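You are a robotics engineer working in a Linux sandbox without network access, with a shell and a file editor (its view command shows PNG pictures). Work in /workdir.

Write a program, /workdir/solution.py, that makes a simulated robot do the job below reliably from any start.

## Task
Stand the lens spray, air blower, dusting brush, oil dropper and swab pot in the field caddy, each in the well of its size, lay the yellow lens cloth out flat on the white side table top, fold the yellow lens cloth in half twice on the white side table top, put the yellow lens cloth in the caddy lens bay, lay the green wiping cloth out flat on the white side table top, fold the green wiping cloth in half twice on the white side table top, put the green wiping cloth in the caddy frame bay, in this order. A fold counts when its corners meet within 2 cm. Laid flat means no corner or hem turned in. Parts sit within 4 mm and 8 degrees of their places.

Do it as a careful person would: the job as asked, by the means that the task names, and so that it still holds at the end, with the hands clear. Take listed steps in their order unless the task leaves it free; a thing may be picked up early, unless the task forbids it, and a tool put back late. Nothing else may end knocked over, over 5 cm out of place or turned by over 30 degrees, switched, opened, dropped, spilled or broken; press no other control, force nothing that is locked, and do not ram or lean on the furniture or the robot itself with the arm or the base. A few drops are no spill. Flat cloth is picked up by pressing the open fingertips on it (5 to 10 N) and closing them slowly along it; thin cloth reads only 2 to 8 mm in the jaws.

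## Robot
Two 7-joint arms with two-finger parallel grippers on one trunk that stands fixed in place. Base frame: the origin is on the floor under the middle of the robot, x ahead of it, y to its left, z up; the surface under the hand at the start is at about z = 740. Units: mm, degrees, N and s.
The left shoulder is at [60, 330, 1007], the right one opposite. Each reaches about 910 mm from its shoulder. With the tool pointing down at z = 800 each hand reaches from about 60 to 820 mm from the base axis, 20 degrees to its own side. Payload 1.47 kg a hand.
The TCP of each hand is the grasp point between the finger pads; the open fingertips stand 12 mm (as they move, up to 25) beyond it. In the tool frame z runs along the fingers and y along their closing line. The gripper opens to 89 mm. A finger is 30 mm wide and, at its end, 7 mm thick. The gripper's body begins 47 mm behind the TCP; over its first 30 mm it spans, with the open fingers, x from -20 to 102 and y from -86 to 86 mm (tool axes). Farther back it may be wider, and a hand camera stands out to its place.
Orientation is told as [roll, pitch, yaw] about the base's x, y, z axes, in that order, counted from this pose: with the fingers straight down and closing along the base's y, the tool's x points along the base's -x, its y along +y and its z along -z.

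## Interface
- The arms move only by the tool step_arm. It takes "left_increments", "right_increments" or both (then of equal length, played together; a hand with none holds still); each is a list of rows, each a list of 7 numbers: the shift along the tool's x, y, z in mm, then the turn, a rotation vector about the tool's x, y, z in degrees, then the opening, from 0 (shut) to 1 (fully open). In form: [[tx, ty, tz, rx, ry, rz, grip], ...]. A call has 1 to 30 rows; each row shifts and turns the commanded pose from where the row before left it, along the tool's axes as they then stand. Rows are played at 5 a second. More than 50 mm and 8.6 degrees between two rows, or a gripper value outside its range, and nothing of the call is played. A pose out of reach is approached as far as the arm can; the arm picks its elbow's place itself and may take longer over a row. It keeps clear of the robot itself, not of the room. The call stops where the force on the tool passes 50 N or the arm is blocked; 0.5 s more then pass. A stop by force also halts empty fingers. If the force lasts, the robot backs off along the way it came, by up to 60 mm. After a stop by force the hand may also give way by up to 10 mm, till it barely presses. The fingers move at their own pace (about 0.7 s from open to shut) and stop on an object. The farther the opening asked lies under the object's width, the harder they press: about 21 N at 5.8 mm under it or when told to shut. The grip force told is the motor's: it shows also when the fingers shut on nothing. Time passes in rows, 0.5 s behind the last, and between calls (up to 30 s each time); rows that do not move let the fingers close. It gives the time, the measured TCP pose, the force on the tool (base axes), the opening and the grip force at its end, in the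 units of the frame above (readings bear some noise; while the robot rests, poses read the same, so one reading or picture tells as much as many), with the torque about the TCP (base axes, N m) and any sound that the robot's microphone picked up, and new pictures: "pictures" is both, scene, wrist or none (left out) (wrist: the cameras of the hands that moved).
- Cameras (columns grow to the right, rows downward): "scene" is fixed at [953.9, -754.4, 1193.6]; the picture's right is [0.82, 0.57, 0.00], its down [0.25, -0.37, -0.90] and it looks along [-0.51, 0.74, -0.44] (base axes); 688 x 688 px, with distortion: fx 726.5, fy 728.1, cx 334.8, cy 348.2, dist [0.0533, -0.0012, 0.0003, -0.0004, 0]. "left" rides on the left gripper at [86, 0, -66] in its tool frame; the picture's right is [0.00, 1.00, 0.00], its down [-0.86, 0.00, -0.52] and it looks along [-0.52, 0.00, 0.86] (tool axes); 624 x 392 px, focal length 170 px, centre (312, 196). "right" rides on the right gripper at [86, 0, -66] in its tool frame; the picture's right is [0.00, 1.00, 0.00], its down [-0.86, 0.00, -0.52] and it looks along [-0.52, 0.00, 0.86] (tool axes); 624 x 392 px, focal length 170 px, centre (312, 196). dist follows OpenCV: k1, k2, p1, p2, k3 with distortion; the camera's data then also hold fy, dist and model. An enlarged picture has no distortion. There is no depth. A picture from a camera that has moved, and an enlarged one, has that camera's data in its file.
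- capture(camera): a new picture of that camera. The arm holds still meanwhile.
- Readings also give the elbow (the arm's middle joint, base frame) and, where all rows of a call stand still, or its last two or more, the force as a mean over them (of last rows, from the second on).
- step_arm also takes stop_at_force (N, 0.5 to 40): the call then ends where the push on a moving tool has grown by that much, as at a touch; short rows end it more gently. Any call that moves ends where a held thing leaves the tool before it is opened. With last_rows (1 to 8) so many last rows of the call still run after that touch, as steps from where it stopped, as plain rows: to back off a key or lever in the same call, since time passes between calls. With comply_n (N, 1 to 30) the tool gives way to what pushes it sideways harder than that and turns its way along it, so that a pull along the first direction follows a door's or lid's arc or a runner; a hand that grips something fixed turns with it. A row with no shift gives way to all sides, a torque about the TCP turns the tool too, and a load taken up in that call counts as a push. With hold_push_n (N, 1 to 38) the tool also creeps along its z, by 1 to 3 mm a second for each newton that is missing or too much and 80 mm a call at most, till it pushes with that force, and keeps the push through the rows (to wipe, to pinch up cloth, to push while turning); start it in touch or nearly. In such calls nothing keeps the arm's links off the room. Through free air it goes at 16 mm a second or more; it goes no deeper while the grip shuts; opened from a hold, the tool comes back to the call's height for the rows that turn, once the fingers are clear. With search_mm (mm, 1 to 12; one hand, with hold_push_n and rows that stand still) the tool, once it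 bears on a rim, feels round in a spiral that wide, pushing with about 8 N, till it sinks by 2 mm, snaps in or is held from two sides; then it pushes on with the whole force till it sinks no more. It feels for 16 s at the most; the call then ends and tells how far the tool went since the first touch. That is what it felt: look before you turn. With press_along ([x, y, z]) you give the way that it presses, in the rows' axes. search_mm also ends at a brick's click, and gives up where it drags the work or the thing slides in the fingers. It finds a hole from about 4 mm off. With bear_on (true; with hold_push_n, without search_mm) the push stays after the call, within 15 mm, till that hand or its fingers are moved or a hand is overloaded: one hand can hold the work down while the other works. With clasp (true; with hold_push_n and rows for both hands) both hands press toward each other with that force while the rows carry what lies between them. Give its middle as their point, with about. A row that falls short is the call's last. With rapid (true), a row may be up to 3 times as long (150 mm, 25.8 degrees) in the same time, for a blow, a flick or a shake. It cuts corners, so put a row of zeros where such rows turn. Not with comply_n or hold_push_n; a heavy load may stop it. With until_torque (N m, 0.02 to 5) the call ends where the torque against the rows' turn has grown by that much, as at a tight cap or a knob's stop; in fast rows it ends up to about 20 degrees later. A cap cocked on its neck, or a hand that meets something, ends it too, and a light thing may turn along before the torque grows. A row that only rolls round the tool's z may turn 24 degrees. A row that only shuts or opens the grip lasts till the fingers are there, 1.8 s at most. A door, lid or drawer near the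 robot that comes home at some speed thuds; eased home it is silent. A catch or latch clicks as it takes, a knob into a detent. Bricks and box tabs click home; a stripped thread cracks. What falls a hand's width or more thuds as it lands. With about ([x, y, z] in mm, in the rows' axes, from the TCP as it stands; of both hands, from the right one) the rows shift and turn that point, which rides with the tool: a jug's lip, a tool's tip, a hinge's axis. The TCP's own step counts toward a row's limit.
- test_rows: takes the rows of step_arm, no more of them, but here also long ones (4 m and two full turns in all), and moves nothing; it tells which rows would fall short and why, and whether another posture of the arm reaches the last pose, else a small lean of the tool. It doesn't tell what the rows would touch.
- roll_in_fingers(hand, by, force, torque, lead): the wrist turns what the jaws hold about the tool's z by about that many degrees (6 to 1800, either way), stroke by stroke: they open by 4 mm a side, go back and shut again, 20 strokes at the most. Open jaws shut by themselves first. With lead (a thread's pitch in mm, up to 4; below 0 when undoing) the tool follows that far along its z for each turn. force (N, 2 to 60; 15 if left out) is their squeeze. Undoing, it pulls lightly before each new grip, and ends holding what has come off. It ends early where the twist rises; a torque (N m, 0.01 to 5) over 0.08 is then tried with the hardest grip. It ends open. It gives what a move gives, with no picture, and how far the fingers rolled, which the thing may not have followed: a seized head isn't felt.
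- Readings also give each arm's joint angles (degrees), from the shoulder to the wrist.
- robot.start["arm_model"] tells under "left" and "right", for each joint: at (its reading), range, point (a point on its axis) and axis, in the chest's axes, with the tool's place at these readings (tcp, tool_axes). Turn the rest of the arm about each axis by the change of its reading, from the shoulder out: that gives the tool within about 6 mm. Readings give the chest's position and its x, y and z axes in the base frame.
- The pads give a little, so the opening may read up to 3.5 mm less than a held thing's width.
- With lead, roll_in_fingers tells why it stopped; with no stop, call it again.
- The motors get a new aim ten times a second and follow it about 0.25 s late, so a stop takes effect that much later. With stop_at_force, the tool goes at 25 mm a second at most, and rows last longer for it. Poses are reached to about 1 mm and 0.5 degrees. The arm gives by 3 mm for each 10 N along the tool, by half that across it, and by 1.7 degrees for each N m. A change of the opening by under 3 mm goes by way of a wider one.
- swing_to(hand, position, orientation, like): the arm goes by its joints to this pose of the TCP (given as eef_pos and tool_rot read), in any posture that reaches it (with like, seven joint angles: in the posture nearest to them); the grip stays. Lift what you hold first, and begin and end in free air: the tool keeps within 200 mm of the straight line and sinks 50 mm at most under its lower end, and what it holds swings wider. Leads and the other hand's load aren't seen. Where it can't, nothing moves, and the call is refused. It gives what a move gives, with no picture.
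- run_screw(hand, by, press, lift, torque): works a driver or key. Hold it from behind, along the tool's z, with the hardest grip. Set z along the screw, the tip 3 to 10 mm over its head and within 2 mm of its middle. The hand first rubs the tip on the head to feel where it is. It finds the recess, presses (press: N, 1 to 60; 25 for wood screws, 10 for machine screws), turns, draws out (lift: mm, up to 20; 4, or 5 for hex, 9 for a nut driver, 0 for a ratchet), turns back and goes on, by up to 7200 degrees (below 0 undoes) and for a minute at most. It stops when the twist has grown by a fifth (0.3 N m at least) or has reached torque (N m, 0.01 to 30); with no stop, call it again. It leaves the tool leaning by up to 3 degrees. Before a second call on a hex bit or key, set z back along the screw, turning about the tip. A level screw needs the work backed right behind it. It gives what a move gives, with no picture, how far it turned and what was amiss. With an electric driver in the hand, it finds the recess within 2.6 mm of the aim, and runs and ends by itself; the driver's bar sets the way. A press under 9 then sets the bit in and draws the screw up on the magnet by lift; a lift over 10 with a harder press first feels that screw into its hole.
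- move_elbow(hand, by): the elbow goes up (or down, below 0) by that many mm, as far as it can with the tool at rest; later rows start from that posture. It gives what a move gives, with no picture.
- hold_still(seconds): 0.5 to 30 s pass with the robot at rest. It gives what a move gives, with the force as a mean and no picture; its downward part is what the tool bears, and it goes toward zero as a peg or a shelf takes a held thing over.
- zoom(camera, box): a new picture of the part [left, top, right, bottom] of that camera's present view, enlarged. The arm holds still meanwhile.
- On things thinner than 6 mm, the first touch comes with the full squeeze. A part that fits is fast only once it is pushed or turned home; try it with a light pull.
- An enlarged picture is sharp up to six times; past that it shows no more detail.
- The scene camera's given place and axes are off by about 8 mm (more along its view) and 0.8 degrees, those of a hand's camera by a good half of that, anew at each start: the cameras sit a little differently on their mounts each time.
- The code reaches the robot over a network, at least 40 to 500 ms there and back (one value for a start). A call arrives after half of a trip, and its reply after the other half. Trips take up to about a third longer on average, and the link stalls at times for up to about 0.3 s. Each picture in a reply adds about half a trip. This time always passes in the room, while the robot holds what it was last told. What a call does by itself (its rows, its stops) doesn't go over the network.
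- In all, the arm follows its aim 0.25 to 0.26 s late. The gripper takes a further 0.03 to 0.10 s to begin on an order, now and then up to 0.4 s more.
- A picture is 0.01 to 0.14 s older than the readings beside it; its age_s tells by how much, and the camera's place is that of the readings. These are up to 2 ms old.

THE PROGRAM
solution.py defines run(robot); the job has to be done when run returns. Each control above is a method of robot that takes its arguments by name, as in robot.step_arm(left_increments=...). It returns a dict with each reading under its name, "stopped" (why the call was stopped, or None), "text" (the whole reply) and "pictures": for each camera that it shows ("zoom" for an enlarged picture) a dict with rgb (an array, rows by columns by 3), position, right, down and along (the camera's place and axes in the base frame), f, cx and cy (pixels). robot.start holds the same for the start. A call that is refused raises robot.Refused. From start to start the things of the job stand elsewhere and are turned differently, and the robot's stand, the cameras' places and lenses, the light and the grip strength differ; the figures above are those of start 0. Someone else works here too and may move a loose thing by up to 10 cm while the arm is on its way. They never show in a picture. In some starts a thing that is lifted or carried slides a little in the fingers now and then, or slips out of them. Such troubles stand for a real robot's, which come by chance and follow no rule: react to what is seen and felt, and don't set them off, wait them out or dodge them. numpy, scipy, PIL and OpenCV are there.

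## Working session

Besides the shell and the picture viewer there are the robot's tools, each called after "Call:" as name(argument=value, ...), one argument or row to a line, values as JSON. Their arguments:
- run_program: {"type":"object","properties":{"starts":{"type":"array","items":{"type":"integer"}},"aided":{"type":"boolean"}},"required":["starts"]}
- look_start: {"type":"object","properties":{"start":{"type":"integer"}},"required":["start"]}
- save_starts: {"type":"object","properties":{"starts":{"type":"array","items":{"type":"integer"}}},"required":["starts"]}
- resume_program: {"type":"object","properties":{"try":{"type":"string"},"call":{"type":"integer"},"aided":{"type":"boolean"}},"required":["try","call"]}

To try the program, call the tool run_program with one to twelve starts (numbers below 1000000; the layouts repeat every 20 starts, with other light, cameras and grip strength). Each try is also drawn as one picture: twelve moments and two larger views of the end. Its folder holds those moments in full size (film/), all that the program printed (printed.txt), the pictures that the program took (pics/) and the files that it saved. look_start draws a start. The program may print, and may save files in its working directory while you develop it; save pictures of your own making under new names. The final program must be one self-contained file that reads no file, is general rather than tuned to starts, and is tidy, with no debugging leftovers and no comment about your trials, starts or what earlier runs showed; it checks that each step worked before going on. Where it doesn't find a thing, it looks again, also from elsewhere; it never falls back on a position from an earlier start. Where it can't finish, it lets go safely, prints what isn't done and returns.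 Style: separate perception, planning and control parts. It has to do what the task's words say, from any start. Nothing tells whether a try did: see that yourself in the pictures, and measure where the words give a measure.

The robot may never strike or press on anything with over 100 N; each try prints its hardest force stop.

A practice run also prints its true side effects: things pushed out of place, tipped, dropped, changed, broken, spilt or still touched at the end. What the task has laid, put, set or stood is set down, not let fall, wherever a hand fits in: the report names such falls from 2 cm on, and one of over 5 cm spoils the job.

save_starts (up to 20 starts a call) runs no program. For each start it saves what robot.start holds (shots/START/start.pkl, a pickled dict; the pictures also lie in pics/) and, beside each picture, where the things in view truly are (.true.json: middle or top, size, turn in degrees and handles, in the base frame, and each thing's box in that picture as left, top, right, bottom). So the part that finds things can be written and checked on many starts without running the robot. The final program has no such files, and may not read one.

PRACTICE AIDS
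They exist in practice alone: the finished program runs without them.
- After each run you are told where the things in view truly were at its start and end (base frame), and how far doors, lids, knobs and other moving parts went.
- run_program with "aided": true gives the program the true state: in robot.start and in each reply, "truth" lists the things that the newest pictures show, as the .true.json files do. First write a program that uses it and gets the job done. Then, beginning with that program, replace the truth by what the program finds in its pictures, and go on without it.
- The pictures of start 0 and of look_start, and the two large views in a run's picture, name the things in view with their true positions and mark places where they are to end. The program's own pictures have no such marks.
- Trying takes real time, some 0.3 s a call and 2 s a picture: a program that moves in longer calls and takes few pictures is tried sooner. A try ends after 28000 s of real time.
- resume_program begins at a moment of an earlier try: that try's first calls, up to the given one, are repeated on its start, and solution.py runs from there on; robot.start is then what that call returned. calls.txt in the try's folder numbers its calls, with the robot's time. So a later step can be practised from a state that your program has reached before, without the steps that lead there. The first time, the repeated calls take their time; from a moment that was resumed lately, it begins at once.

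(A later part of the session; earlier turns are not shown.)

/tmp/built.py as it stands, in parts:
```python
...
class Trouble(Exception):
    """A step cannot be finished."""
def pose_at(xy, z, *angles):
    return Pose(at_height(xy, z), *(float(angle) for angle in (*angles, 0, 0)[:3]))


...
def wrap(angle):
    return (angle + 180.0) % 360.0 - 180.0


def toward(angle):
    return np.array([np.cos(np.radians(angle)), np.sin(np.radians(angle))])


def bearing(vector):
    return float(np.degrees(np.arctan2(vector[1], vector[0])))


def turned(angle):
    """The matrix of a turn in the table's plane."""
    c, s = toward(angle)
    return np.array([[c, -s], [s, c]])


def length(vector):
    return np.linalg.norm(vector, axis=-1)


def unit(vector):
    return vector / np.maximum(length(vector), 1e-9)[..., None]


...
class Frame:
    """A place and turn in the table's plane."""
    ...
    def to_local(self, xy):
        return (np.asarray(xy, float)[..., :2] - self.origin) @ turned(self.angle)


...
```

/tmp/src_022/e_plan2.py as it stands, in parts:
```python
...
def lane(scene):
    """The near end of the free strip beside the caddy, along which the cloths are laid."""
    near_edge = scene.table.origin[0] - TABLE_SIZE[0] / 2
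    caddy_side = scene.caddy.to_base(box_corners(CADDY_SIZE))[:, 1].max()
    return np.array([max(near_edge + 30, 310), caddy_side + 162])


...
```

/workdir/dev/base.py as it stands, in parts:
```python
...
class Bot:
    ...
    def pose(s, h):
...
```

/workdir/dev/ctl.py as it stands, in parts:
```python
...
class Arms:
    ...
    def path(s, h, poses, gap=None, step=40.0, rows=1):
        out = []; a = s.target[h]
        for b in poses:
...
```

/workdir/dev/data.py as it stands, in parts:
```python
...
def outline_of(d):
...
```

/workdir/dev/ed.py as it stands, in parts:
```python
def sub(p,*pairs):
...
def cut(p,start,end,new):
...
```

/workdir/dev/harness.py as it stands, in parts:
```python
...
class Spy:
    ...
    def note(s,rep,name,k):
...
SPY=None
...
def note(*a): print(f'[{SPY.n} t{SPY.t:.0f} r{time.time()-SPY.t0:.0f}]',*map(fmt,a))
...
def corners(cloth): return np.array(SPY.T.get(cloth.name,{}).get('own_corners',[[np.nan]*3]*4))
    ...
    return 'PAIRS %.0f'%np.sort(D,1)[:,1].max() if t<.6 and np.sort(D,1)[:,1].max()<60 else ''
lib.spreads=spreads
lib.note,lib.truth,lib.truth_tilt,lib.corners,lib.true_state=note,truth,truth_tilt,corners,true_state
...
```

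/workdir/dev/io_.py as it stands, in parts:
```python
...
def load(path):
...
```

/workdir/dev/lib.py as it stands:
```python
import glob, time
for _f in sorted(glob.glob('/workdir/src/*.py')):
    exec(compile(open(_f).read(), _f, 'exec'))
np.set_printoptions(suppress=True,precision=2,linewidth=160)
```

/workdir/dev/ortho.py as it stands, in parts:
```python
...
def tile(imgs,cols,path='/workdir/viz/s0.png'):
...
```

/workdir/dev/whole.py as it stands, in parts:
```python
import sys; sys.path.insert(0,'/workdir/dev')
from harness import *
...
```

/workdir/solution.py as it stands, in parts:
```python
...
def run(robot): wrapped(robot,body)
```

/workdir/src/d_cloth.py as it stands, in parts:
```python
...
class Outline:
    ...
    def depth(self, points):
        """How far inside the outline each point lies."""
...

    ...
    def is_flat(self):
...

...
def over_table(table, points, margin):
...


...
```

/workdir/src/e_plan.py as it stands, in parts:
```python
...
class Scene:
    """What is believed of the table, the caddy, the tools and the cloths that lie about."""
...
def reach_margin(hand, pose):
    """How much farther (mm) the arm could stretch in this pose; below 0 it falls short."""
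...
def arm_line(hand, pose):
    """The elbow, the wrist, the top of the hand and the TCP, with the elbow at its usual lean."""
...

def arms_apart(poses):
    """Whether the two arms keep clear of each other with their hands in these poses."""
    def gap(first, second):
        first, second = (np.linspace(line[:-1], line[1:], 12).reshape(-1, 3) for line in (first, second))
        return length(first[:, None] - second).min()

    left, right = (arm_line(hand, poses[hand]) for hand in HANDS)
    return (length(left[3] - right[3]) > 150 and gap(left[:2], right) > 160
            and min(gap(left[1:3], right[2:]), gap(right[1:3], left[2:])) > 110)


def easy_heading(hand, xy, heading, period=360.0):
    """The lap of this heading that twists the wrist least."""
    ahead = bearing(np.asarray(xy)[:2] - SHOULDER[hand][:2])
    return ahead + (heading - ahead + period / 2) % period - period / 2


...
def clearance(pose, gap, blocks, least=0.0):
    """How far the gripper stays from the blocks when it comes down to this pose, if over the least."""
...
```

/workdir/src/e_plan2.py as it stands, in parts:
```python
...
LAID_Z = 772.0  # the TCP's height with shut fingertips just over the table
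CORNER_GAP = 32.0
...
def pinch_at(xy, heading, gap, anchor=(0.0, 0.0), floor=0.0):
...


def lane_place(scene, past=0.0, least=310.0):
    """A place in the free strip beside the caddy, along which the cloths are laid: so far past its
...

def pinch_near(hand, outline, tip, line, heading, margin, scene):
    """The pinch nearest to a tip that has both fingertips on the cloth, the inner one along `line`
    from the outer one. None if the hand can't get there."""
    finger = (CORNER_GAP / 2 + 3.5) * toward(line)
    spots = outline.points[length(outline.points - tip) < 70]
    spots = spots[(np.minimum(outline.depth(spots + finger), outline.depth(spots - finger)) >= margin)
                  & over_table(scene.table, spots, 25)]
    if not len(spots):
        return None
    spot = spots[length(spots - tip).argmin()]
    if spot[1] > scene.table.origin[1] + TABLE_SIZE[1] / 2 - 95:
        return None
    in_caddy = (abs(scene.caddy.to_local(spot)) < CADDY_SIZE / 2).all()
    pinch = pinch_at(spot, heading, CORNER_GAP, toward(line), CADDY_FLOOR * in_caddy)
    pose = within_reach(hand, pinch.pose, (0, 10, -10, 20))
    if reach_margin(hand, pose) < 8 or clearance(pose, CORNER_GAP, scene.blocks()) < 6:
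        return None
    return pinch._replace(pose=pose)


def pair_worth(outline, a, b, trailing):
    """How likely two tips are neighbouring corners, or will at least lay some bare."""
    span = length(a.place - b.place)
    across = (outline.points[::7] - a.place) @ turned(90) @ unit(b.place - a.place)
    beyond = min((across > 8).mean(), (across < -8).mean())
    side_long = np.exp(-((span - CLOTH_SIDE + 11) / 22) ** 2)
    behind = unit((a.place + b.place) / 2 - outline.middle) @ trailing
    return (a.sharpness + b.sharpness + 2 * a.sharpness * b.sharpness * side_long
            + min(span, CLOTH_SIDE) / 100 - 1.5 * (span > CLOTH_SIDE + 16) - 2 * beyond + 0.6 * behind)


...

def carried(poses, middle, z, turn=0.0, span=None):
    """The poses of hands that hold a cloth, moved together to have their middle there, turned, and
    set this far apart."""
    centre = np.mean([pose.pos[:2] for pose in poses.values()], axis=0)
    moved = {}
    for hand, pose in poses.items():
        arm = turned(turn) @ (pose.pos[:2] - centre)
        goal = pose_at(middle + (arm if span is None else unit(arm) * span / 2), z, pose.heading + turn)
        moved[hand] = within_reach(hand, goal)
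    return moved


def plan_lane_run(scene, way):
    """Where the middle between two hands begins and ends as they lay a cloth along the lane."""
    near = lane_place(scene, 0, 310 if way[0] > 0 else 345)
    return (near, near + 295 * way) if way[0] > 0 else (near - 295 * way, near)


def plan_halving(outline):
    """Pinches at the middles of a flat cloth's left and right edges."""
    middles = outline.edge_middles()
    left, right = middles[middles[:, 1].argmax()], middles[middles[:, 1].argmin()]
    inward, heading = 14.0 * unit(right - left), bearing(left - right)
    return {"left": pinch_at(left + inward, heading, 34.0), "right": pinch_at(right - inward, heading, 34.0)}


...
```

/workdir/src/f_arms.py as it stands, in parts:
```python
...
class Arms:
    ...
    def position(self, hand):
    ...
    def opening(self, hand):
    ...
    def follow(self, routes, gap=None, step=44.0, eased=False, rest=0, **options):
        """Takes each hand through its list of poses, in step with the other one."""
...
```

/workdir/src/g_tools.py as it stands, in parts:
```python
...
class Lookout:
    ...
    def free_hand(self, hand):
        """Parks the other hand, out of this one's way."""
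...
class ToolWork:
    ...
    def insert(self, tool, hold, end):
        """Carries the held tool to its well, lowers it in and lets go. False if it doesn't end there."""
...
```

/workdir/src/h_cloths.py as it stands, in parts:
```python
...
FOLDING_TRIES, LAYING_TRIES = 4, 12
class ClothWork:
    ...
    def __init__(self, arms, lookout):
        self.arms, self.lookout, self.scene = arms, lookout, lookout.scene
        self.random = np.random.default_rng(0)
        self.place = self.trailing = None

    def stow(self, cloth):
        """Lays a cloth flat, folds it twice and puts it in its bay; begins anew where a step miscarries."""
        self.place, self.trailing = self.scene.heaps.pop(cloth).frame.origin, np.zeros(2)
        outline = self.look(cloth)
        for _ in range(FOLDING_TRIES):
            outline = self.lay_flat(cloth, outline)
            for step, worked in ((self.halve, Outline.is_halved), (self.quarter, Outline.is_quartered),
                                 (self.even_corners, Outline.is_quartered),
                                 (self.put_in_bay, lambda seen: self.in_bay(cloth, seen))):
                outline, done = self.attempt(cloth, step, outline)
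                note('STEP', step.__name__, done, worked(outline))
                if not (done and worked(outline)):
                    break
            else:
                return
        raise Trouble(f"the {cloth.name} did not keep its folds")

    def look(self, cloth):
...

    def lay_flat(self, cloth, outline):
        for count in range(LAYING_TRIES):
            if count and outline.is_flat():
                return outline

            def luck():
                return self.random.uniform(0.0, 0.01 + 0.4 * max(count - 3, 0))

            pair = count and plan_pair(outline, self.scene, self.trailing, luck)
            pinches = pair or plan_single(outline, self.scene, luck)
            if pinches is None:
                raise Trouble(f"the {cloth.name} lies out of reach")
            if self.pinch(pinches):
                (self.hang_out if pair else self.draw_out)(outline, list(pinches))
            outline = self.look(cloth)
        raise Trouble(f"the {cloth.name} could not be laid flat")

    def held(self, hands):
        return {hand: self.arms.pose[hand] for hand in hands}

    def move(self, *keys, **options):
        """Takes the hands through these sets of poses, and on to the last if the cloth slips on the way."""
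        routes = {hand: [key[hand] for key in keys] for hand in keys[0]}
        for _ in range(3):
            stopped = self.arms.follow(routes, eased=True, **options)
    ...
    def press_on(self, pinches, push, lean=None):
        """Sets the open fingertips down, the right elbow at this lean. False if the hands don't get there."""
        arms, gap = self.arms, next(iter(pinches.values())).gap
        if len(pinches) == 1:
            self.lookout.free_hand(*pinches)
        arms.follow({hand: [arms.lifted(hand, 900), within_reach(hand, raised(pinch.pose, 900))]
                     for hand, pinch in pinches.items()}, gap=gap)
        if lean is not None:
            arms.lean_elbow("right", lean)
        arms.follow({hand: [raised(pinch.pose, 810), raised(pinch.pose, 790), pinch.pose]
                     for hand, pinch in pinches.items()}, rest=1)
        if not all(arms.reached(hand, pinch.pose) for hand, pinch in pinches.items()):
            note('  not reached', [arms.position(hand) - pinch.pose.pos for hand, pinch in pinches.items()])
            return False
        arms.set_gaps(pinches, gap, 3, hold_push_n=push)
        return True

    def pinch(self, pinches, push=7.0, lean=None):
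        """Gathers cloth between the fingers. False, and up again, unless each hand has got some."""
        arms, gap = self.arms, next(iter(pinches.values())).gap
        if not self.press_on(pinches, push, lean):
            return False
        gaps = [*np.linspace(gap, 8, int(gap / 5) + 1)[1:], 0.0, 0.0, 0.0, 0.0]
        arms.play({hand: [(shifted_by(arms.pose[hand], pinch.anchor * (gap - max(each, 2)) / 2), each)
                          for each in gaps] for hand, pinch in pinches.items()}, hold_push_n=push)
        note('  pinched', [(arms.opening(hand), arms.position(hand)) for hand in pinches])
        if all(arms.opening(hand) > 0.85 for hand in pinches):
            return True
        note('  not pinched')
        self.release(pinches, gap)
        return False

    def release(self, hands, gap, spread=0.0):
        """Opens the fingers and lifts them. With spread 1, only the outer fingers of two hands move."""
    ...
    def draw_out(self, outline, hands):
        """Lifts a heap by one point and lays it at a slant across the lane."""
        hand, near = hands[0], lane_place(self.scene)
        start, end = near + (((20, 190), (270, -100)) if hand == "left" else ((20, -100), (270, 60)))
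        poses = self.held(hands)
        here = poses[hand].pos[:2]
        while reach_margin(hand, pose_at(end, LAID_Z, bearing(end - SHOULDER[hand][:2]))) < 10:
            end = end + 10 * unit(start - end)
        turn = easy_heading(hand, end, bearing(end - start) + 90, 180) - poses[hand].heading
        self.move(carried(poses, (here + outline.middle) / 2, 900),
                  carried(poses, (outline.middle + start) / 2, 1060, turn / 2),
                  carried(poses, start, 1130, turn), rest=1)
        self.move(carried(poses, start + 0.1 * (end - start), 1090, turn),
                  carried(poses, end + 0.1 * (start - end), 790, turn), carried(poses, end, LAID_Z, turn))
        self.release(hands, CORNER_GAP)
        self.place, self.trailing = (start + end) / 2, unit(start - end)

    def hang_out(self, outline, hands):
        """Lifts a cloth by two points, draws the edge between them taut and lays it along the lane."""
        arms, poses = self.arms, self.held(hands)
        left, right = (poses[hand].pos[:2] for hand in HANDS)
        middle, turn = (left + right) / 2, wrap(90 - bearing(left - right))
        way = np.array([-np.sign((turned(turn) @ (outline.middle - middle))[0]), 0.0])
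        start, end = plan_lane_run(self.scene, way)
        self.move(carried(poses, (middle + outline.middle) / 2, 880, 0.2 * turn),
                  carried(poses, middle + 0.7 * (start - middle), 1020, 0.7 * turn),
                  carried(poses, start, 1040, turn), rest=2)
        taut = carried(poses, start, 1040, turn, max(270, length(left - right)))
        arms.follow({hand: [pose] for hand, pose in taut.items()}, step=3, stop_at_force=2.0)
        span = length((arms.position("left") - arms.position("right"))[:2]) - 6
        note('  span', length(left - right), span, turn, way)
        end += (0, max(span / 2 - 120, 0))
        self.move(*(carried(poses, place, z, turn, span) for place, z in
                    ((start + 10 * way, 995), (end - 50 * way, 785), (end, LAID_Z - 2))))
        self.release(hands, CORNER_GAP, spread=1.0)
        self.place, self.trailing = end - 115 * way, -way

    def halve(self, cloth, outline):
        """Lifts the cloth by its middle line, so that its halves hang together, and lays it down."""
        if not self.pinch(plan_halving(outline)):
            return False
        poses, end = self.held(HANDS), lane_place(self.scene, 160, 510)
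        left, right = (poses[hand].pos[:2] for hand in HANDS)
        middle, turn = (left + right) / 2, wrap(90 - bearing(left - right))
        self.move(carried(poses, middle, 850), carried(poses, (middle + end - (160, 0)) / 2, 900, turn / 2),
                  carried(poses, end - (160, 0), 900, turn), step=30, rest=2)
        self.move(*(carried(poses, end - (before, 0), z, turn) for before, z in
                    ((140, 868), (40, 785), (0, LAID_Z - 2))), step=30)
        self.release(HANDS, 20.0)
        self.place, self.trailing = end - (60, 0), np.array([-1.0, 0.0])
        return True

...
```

View /workdir/viz/s0.png

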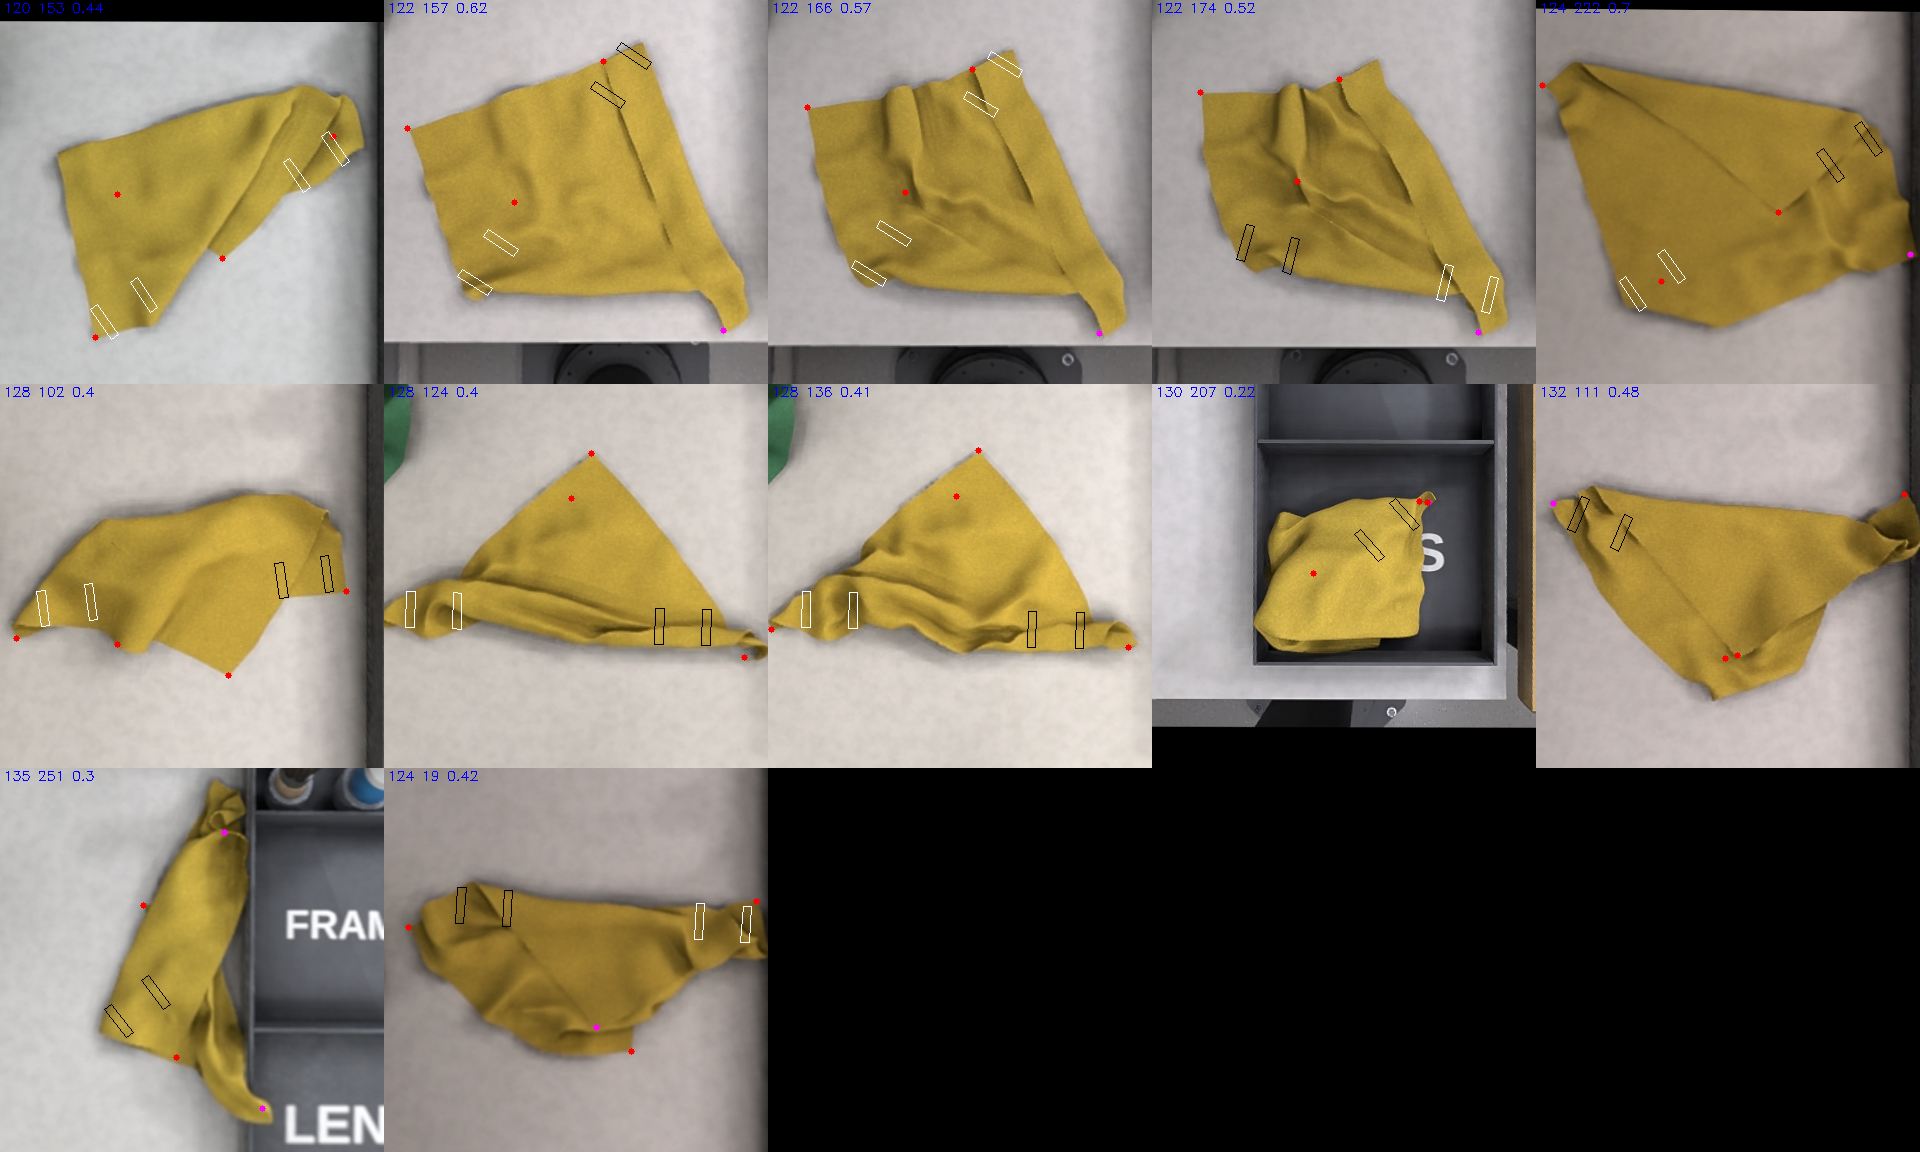

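```bash
cd /workdir; python3 - <<'E'
import sys; sys.path.insert(0,'/workdir/dev')
from ed import *
cut('src/e_plan2.py','def pair_worth','def carried','''def tip_worth(tip, spent):
    """The log of the odds that a tip is good to pinch; less where a pinch has just been."""
    return np.log(tip.likely + 0.02) - 0.6 * sum(length(tip.place - place) < 55 for place in spent)


def pair_worth(outline, a, b, spent):
    """The log of the odds that two tips are neighbouring corners, or at least on the same hem."""
    span, along = length(a.place - b.place), unit(b.place - a.place)
    across = (outline.points[::7] - a.place) @ turned(90) @ along
    beyond = min((across > 8).mean(), (across < -8).mean())
    facing = max(a.inward @ along, -b.inward @ along)
    return (1.2 * (tip_worth(a, spent) + tip_worth(b, spent)) + (min(span, CLOTH_SIDE) - 180) / 70
            - 0.15 * max(span - CLOTH_SIDE - 5, 0) - 4 * beyond - 10 * max(facing - 0.87, 0))


def plan_pair(outline, scene, spent, luck):
    """A Pinch for each hand, at the two tips by which the cloth is best hung out, or None."""
    choices, heaped = [], outline.area < 0.45 * CLOTH_SIDE ** 2
    for left, right in itertools.permutations(outline.tips(), 2):
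        turn, worth = abs(wrap(bearing(left.place - right.place) - 90)), pair_worth(outline, left, right, spent)
        if turn < 100 and length(left.place - right.place) > 130 and (worth > -2.5 or not heaped):
            choices.append((worth - turn / 200 + luck(), left.place, right.place))
    margin = 13 if heaped else 9
    for worth, left, right in sorted(choices, key=lambda choice: -choice[0]):
        heading = wrap(bearing(left - right) - 90)
        pinches = {"left": pinch_near("left", outline, left, heading - 90, heading, margin, scene),
                   "right": pinch_near("right", outline, right, heading + 90, heading, margin, scene)}
        if all(pinches.values()) and arms_apart({hand: pinches[hand].pose for hand in HANDS}):
            note('  pair', left, right, worth, 'best', max(c[0] for c in choices))
            return pinches
    return None


def plan_single(outline, scene, spent, luck):
    """A Pinch for one hand, at a tip of the cloth if one can be got at, else farther in, or None."""
    tips = sorted(outline.tips(), key=lambda tip: -tip_worth(tip, spent) - luck())
    inner = outline.points[::max(outline.area // 12, 1)]
    for place in [tip.place for tip in tips] + sorted(inner, key=lambda _: luck()):
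        for hand, turn in itertools.product(HANDS, (0, 45, -45, 90)):
            line = bearing(outline.middle - place) + turn
            pinch = pinch_near(hand, outline, place, line, easy_heading(hand, place, line + 90, 180),
                               13, scene)
            if pinch is not None:
                note('  single', hand, place)
                return {hand: pinch}
    return None


''')
cut('src/e_plan2.py','def plan_lane_run','def plan_halving','''def plan_lane_run(scene, away):
    """The places and heights of the middle between two hands as they lay a cloth along the lane, away
    from the robot or toward it. The run begins nearly level, so that the hem is drawn out behind."""
    x, y = lane_place(scene, 0, 345)
    start, end = (max(x - 100, 255), max(x + 245, 640)) if away else (700, x)
    way = np.sign(end - start)
    stations = ((start, 1040), (start, 995), (end - 265 * way, 965), (end - 40 * way, 785), (end, LAID_Z - 2))
    return [(np.array([along, y]), z) for along, z in stations]


''')
sub('src/e_plan.py',("length(left[3] - right[3]) > 150","length(left[3] - right[3]) > 128"))
cut('src/h_cloths.py','    def lay_flat','    def held','''    def lay_flat(self, cloth, outline):
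        spent = []
        for count in range(LAYING_TRIES):
            if count and outline.is_flat():
                return outline

            def luck():
                return self.random.uniform(0.0, 0.01 + 0.3 * max(count - 5, 0))

            pair = count and plan_pair(outline, self.scene, spent, luck)
            pinches = pair or plan_single(outline, self.scene, spent, luck)
            if pinches is None:
                raise Trouble(f"the {cloth.name} lies out of reach")
            if self.pinch(pinches):
                spent = (self.hang_out if pair else self.draw_out)(outline, list(pinches))
            else:
                spent += 2 * [pinches[hand].pose.pos[:2] for hand in self.missed]
            outline = self.look(cloth)
        raise Trouble(f"the {cloth.name} could not be laid flat")

    def empty(self, hands):
        return [hand for hand in hands if self.arms.opening(hand) < 0.85]

''')
sub('src/h_cloths.py',
("self.place = self.trailing = None","self.place, self.missed = None, []"),
("self.place, self.trailing = self.scene.heaps.pop(cloth).frame.origin, np.zeros(2)","self.place = self.scene.heaps.pop(cloth).frame.origin"),
("self.place, self.trailing = end - (60, 0), np.array([-1.0, 0.0])","self.place = end - (60, 0)"),
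("""        arms, gap = self.arms, next(iter(pinches.values())).gap
        if not self.press_on(pinches, push, lean):
""","""        arms, gap, self.missed = self.arms, next(iter(pinches.values())).gap, list(pinches)
        if not self.press_on(pinches, push, lean):
"""),
("""        if all(arms.opening(hand) > 0.85 for hand in pinches):
""","""        self.missed = self.empty(pinches)
        if not self.missed:
"""),
("""        self.move(carried(poses, (here + outline.middle) / 2, 900),
""","""        self.move(carried(poses, (here + outline.middle) / 2, max(900, poses[hand].pos[2])),
"""),
("""        self.place, self.trailing = (start + end) / 2, unit(start - end)
""","""        self.place = (start + end) / 2
        return [end]
"""),
("Lifts a heap by one point and lays it at a slant across the lane.","Lifts a heap by one point and lays it at a slant across the lane. Gives where that ends up."))
cut('src/h_cloths.py','    def hang_out','    def halve','''    def hang_out(self, outline, hands):
        """Lifts a cloth by two points, draws the hem between them taut and lays it along the lane.
        Gives where they end up."""
        arms, poses = self.arms, self.held(hands)
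        left, right = (poses[hand].pos[:2] for hand in HANDS)
        middle, turn = (left + right) / 2, wrap(90 - bearing(left - right))
        (start, high), *run = plan_lane_run(self.scene, (turned(turn) @ (outline.middle - middle))[0] < 0)
        self.move(carried(poses, (middle + outline.middle) / 2, 880, 0.2 * turn),
                  carried(poses, middle + 0.7 * (start - middle), high - 20, 0.7 * turn),
                  carried(poses, start, high, turn), rest=2)
        taut = carried(poses, start, high, turn, max(230, length(left - right)))
        arms.follow({hand: [pose] for hand, pose in taut.items()}, step=3, stop_at_force=2.0)
        span = length((arms.position("left") - arms.position("right"))[:2]) - 6
        note('  span', length(left - right), span, turn, start, [arms.opening(hand) for hand in hands])
        holding = [hand for hand in hands if hand not in self.empty(hands)]
        if len(holding) == 1:
            self.lookout.free_hand(*holding)
            return self.draw_out(outline, holding)
        note('  hangs', hang_state(arms))
        self.move(*(carried(poses, place, z, turn, span) for place, z in run))
        spent = [arms.position(hand)[:2] for hand in hands]
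        self.release(hands, CORNER_GAP, spread=1.0)
        self.place = run[-1][0] + 110 * unit(start - run[-1][0])
        return spent

''')
sub('dev/harness.py',("lib.spreads=spreads","""def hang_state(arms):
    if not SPY.T: return ''
    arms.look('right'); c=max(CLOTHS,key=lambda c:corners(c)[:,2].max()); m=(arms.position('left')+arms.position('right'))/2
    return str([[int(v) for v in q] for q in corners(c)-m]).replace(' ','')
lib.hang_state=hang_state
lib.spreads=spreads"""))
E
cat > /tmp/a8.py <<'E'
import sys; sys.path.insert(0,'/workdir/dev')
from data import *
import lib
lib.note=lambda *a:None
D=pickle.load(open('/tmp/D1.pkl','rb')); imgs=[]; res=[]
cen={0:(610,98),1:(660,98),2:(660,98),4:(560,198),5:(560,98),6:(560,148),8:(510,99),10:(510,148),12:(560,98),14:(610,148),15:(510,148),18:(610,99)}
for k,d in enumerate(D):
    if not d['run'].startswith('048') or not .275<d['open']<.93 or length(d['C'][:,None]-d['C']).max()<60: continue
    o=outline_of(d); sc=Scene(); tb=np.array(cen[int(d['run'][-3:])%20],float); sc.table=Frame(tb,0); sc.caddy=Frame(tb+(-22,-275),0); sc.seated=set(TOOLS)
    t=time.time(); P=plan_pair(o,sc,[],lambda:0) or plan_single(o,sc,[],lambda:0); t=time.time()-t
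    c=(o.middle-o.origin).astype(int); g=cv2.cvtColor(d['grey'][c[0]-150:c[0]+150,c[1]-150:c[1]+150],cv2.COLOR_GRAY2BGR); px=lambda p:tuple(int(v) for v in (p-o.origin-c+150)[::-1])
    for i,q in enumerate(d['C'][:,:2]): cv2.putText(g,str(i),px(q),0,.6,(0,0,255),2)
    for h,p in P.items(): cv2.line(g,px(p.pose.pos[:2]+19*p.anchor),px(p.pose.pos[:2]-19*p.anchor),(255,0,0) if h=='left' else (0,160,0),5)
    cv2.putText(g,f"{d['run'][-3:]} {d['open']} {t:.1f}s",(3,16),0,.6,(0,120,0),2); imgs.append(cv2.resize(g,None,fx=.62,fy=.62,interpolation=cv2.INTER_AREA))
tile(imgs[:80],10)
E
python3 /tmp/a8.py
```

```text
(no output)
```

View /workdir/viz/s0.png

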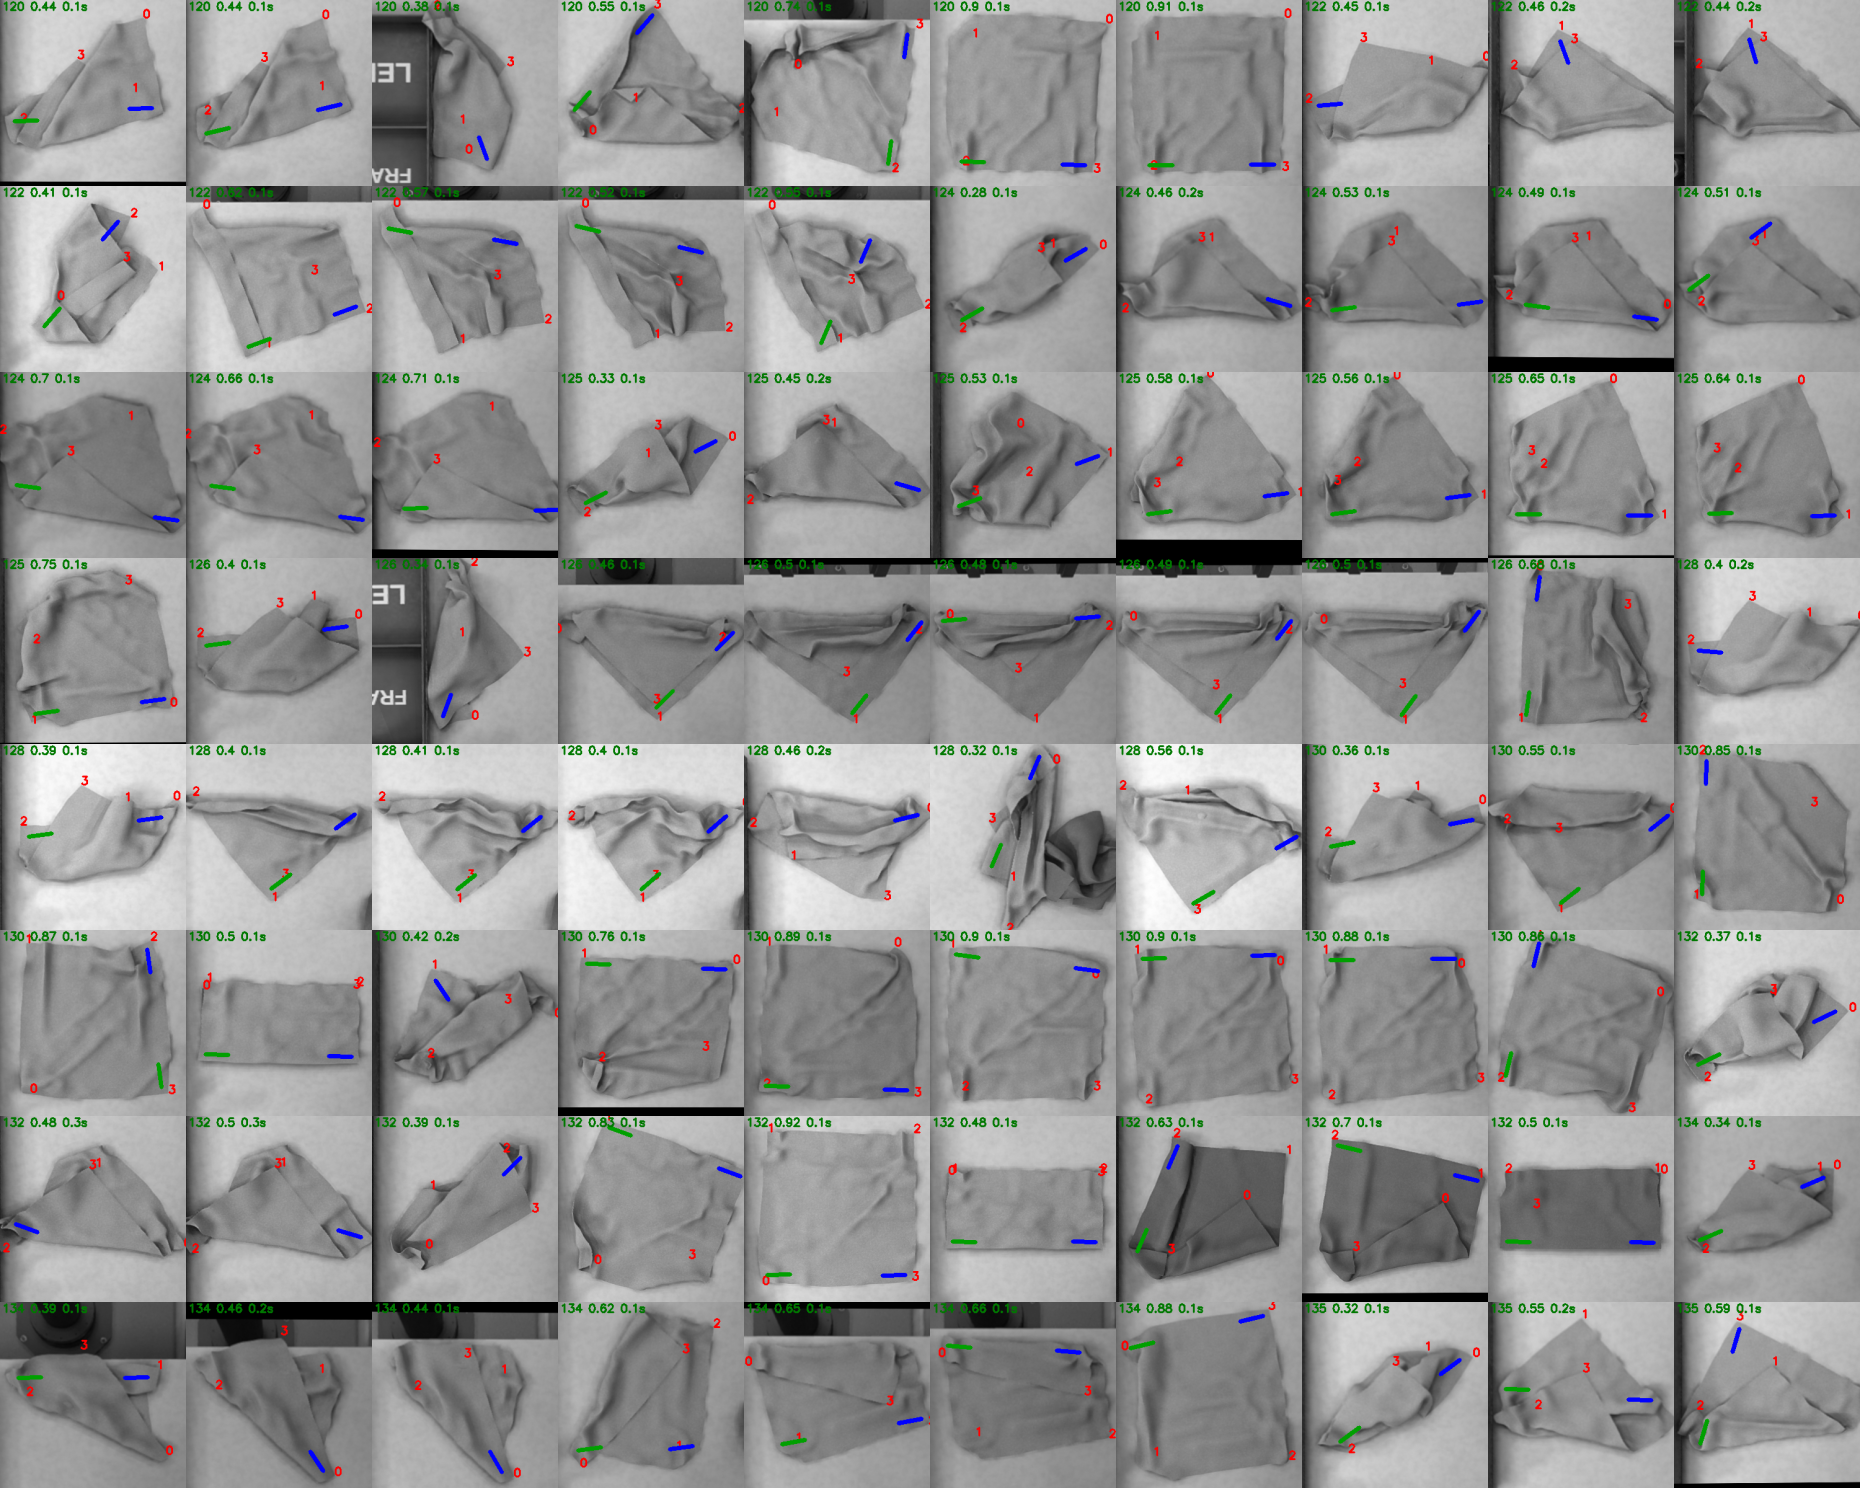

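```bash
cd /workdir; cat > /tmp/a9.py <<'E'
import sys; sys.path.insert(0,'/workdir/dev')
from data import *
import lib
lib.note=lambda *a:None
D=pickle.load(open('/tmp/D1.pkl','rb'))
cen={0:(610,98),1:(660,98),2:(660,98),4:(560,198),5:(560,98),6:(560,148),8:(510,99),10:(510,148),12:(560,98),14:(610,148),15:(510,148),18:(610,99)}
def gap(first, second):
    first, second = (np.linspace(line[:-1], line[1:], 12).reshape(-1, 3) for line in (first, second))
    return length(first[:, None] - second).min()
n=0
for k,d in enumerate(D):
    if not d['run'].startswith('048') or not .275<d['open']<.93 or length(d['C'][:,None]-d['C']).max()<60: continue
    o=outline_of(d); sc=Scene(); tb=np.array(cen[int(d['run'][-3:])%20],float); sc.table=Frame(tb,0); sc.caddy=Frame(tb+(-22,-275),0); sc.seated=set(TOOLS)
    a,b=max((p for p in itertools.combinations(o.tips(),2) if length(p[0].place-p[1].place)>130),key=lambda p:pair_worth(o,*p,[])); out=[]; n+=1
    for l,r in ((a,b),(b,a)):
        h=wrap(bearing(l.place-r.place)-90)
        if abs(h)>100: continue
        m=13 if o.area<.45*253**2 else 9
        P={"left": pinch_near("left", o, l.place, h - 90, h, m, sc),"right": pinch_near("right", o, r.place, h + 90, h, m, sc)}
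        if not all(P.values()): out.append('%s none L%s R%s'%([x for x in P if not P[x]],l.place,r.place)); continue
        if arms_apart({x:P[x].pose for x in P}): out=None; break
        L,R=(arm_line(x,P[x].pose) for x in HANDS); out.append('h%d L%s R%s tcp %d elbow %d wr %d %d'%(h,L[3][:2].round(),R[3][:2].round(),length(L[3]-R[3]),gap(L[:2],R),gap(L[1:3],R[2:]),gap(R[1:3],L[2:])))
    if out: print(d['run'][-3:],d['open'],'%.1f'%pair_worth(o,a,b,[]),out)
print(n)
E
python3 /tmp/a9.py
```

```text
120 0.44 -0.6 ['h-78 L[548. 160.] R[459. 142.] tcp 91 elbow 19 wr 19 91']
120 0.44 -0.5 ['h-71 L[544. 161.] R[460. 133.] tcp 88 elbow 24 wr 24 88']
120 0.38 -1.7 ["['left', 'right'] none L[573.75 -85.5 ] R[330.75 -84.5 ]", "['left', 'right'] none L[330.75 -84.5 ] R[573.75 -85.5 ]"]
120 0.55 -1.4 ['h-50 L[598. 220.] R[462. 116.] tcp 171 elbow 89 wr 110 171']
120 0.9 0.6 ["['right'] none L[429.25 211.25] R[665.25 189.25]", 'h-95 L[637. 182.] R[453. 196.] tcp 184 elbow 51 wr 109 184']
120 0.91 0.6 ['h-90 L[628. 180.] R[440. 186.] tcp 188 elbow 51 wr 112 188', "['right'] none L[412.   193.25] R[655.   190.25]"]
122 0.45 -0.3 ['h-8 L[565. 175.] R[537.  34.] tcp 143 elbow 142 wr 138 143']
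122 0.46 -1.1 ["['right'] none L[567.   8.] R[697. -83.]"]
122 0.44 -1.5 ['h-39 L[688. 152.] R[578.  20.] tcp 171 elbow 137 wr 140 171']
122 0.62 0.5 ['h-73 L[588.  31.] R[414. -39.] tcp 188 elbow 111 wr 133 188']
122 0.57 0.3 ['h-71 L[586.  39.] R[412. -36.] tcp 189 elbow 114 wr 134 189']
122 0.52 0.4 ['h-68 L[578.  52.] R[413. -35.] tcp 186 elbow 118 wr 134 186']
122 0.55 0.4 ['h-70 L[584.  50.] R[417. -26.] tcp 183 elbow 110 wr 129 183']
124 0.46 -1.1 ['h-46 L[599. 280.] R[501. 179.] tcp 140 elbow 74 wr 83 140']
124 0.53 -0.8 ['h-44 L[583. 287.] R[479. 174.] tcp 153 elbow 83 wr 95 153']
124 0.49 -2.6 ["['right'] none L[461.   179.25] R[549.    13.25]"]
124 0.51 -1.9 ['h-43 L[590. 296.] R[486. 180.] tcp 155 elbow 83 wr 96 155']
124 0.7 -1.6 ["['right'] none L[435.5  249.75] R[475.5   10.75]"]
124 0.66 -1.7 ["['right'] none L[444.5  244.75] R[482.5   11.75]"]
124 0.71 -1.8 ['h-61 L[599. 304.] R[461. 222.] tcp 161 elbow 53 wr 88 161']
125 0.45 -0.5 ['h-42 L[600. 191.] R[506.  79.] tcp 145 elbow 103 wr 105 145']
125 0.53 -0.9 ['h52 L[506. 156.] R[578.  92.] tcp 96 elbow 139 wr 96 95']
125 0.58 -0.1 ['h-53 L[588. 183.] R[441.  74.] tcp 183 elbow 102 wr 124 183']
125 0.56 -0.1 ['h-54 L[592. 182.] R[446.  79.] tcp 178 elbow 97 wr 119 178']
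125 0.65 0.1 ['h-70 L[596. 172.] R[427. 114.] tcp 179 elbow 67 wr 107 179']
125 0.64 -0.1 ['h-71 L[590. 172.] R[422. 118.] tcp 176 elbow 63 wr 104 176']
126 0.34 -0.2 ["['right'] none L[491.  117.5] R[608.  -16.5]"]
126 0.46 0.2 ['h-40 L[454. 117.] R[346.   6.] tcp 155 elbow 116 wr 118 155']
126 0.5 0.4 ['h-37 L[484. 154.] R[372.  12.] tcp 180 elbow 137 wr 142 180']
126 0.48 -1.1 ['h-46 L[481. 144.] R[357.  22.] tcp 173 elbow 121 wr 128 173']
128 0.4 -1.1 ['h-10 L[491. 160.] R[465.  43.] tcp 119 elbow 121 wr 114 119']
128 0.4 -1.5 ['h-48 L[452.  80.] R[358.  22.] tcp 110 elbow 70 wr 70 110']
128 0.46 -0.5 ["['right'] none L[485.75 126.75] R[366.75 -91.25]"]
130 0.42 -1.0 ['h-19 L[451. 199.] R[436.  74.] tcp 125 elbow 127 wr 120 125']
132 0.48 -0.8 ["['right'] none L[468.25  77.  ] R[635.25 -84.  ]"]
132 0.5 -0.2 ['h-47 L[602. 189.] R[492.  83.] tcp 152 elbow 97 wr 104 152']
132 0.63 -0.1 ['h-8 L[406. 153.] R[396.  27.] tcp 126 elbow 139 wr 125 126']
134 0.46 -0.9 ['h-85 L[499. 197.] R[365. 205.] tcp 134 elbow 42 wr 62 134', 'h94 L[365. 205.] R[499. 197.] tcp 134 elbow 160 wr 134 108']
134 0.88 0.6 ['h-82 L[634. 240.] R[443. 216.] tcp 192 elbow 53 wr 116 192', "['right'] none L[414.75 218.5 ] R[658.75 250.5 ]"]
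135 0.55 0.4 ['h-46 L[590. 235.] R[468. 117.] tcp 169 elbow 97 wr 113 169']
135 0.59 0.6 ['h-28 L[542. 240.] R[449.  74.] tcp 190 elbow 142 wr 149 190']
135 0.41 -2.7 ['h-8 L[451. 232.] R[440. 127.] tcp 105 elbow 106 wr 99 105']
135 0.3 -0.1 ["['right'] none L[422.25  81.75] R[630.25 -12.25]"]
135 0.3 0.3 ["['right'] none L[431.75  79.  ] R[635.75 -10.  ]"]
135 0.54 -2.0 ['h-40 L[599. 254.] R[489. 127.] tcp 168 elbow 103 wr 115 168']
135 0.55 -0.5 ['h98 L[424. 188.] R[543. 214.] tcp 121 elbow 145 wr 126 98', 'h-81 L[543. 214.] R[424. 188.] tcp 121 elbow 26 wr 45 121']
135 0.43 -1.0 ['h50 L[354. 230.] R[434. 158.] tcp 107 elbow 157 wr 107 107']
135 0.46 -0.2 ['h15 L[619. 223.] R[647. 101.] tcp 125 elbow 136 wr 129 134']
138 0.43 -0.1 ['h-4 L[499. 155.] R[488.  11.] tcp 144 elbow 153 wr 143 144']
138 0.72 0.8 ['h-73 L[526.   0.] R[350. -50.] tcp 182 elbow 103 wr 124 182']
99
```

```bash
cd /workdir; python3 - <<'E'
import sys; sys.path.insert(0,'/workdir/dev')
from ed import *
cut('src/e_plan.py','def arms_apart','def easy_heading','''def arms_apart(poses):
    """Whether the two arms keep clear of each other. The elbows' places are less sure than the hands'."""
    left, right = (np.column_stack([arm_line(hand, poses[hand]), radii])
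                   for hand, radii in (("left", (110, 62, 58, 63)), ("right", (80, 62, 58, 63))))
    left, right = (np.linspace(line[:-1], line[1:], 12).reshape(-1, 4) for line in (left, right))
    return bool((length(left[:, None, :3] - right[:, :3]) > left[:, None, 3] + right[:, 3]).all())


''')
cut('src/e_plan2.py','def pinch_near','def tip_worth','''def pinches_near(hand, outline, tip, line, heading, margin, scene):
    """The pinch nearest to a tip that has both fingertips on the cloth, the inner one along `line`
    from the outer one: at each tilt at which the hand can get there, the most upright first."""
    finger = (CORNER_GAP / 2 + 3.5) * toward(line)
    spots = outline.points[length(outline.points - tip) < 70]
    spots = spots[(np.minimum(outline.depth(spots + finger), outline.depth(spots - finger)) >= margin)
                  & over_table(scene.table, spots, 25)]
    if not len(spots):
        return []
    spot = spots[length(spots - tip).argmin()]
    if spot[1] > scene.table.origin[1] + TABLE_SIZE[1] / 2 - 95:
        return []
    in_caddy = (abs(scene.caddy.to_local(spot)) < CADDY_SIZE / 2).all()
    pinch, blocks = pinch_at(spot, heading, CORNER_GAP, toward(line), CADDY_FLOOR * in_caddy), scene.blocks()
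    poses = [pinch.pose._replace(tilt=tilt) for tilt in (0, 10, -10, 20, -20, 30, -30)]
    return [pinch._replace(pose=pose) for pose in poses
            if reach_margin(hand, pose) >= 8 and clearance(pose, CORNER_GAP, blocks) >= 6]


''')
cut('src/e_plan2.py','def plan_pair','def plan_single','''def plan_pair(outline, scene, spent, luck):
    """A Pinch for each hand, at the two tips by which the cloth is best hung out, or None."""
    heaped, choices = outline.area < 0.45 * CLOTH_SIDE ** 2, []
    for left, right in itertools.permutations(outline.tips(), 2):
        heading, worth = wrap(bearing(left.place - right.place) - 90), pair_worth(outline, left, right, spent)
        if abs(heading) < 100 and length(left.place - right.place) > 130 and (worth > -1.5 or not heaped):
            choices.append((worth - abs(heading) / 200 + luck(), heading, left.place, right.place))
    for worth, heading, left, right in sorted(choices, key=lambda choice: -choice[0]):
        options = [pinches_near(hand, outline, tip, heading + side, heading, 13 if heaped else 9, scene)
                   for hand, tip, side in (("left", left, -90), ("right", right, 90))]
        for pair in sorted(itertools.product(*options), key=lambda two: sum(one.pose.tilt ** 2 for one in two)):
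            if arms_apart({hand: pinch.pose for hand, pinch in zip(HANDS, pair)}):
                note('  pair', left, right, worth, 'best', max(c[0] for c in choices), 'h', heading, [p.pose.tilt for p in pair])
                return dict(zip(HANDS, pair))
    return None


''')
sub('src/e_plan2.py',("""            pinch = pinch_near(hand, outline, place, line, easy_heading(hand, place, line + 90, 180),
                               13, scene)
            if pinch is not None:
                note('  single', hand, place)
                return {hand: pinch}
""","""            heading = easy_heading(hand, place, line + 90, 180)
            for pinch in pinches_near(hand, outline, place, line, heading, 13, scene):
                note('  single', hand, place)
                return {hand: pinch}
"""),
('''def carried(poses, middle, z, turn=0.0, span=None):
    """The poses of hands that hold a cloth, moved together to have their middle there, turned, and
    set this far apart."""''','''def carried(poses, middle, z, turn=0.0, span=None, tilted=0.0):
    """The poses of hands that hold a cloth, moved together to have their middle there, turned, set
    this far apart, and left with this share of their tilt."""'''),
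("""        goal = pose_at(middle + (arm if span is None else unit(arm) * span / 2), z, pose.heading + turn)
""","""        place = middle + (arm if span is None else unit(arm) * span / 2)
        goal = pose_at(place, z, pose.heading + turn, tilted * pose.tilt)
"""))
sub('src/h_cloths.py',("""880, 0.2 * turn),
                  carried(poses, middle + 0.7 * (start - middle), high - 20, 0.7 * turn),""","""880, 0.2 * turn, tilted=1.0),
                  carried(poses, middle + 0.7 * (start - middle), high - 20, 0.7 * turn, tilted=0.6),"""),
("""        self.move(*(carried(poses, place, z, turn, span) for place, z in run))
""","""        self.move(*(carried(poses, place + (0, max(span / 2 - 90, 0)), z, turn, span) for place, z in run))
"""))
s=open('/tmp/a8.py').read().replace("""{t:.1f}s",""","""{t:.1f}s {[int(p.pose.tilt) for p in P.values()]}",""")
open('/tmp/a8.py','w').write(s)
E
python3 /tmp/a8.py
```

```text
(no output)
```

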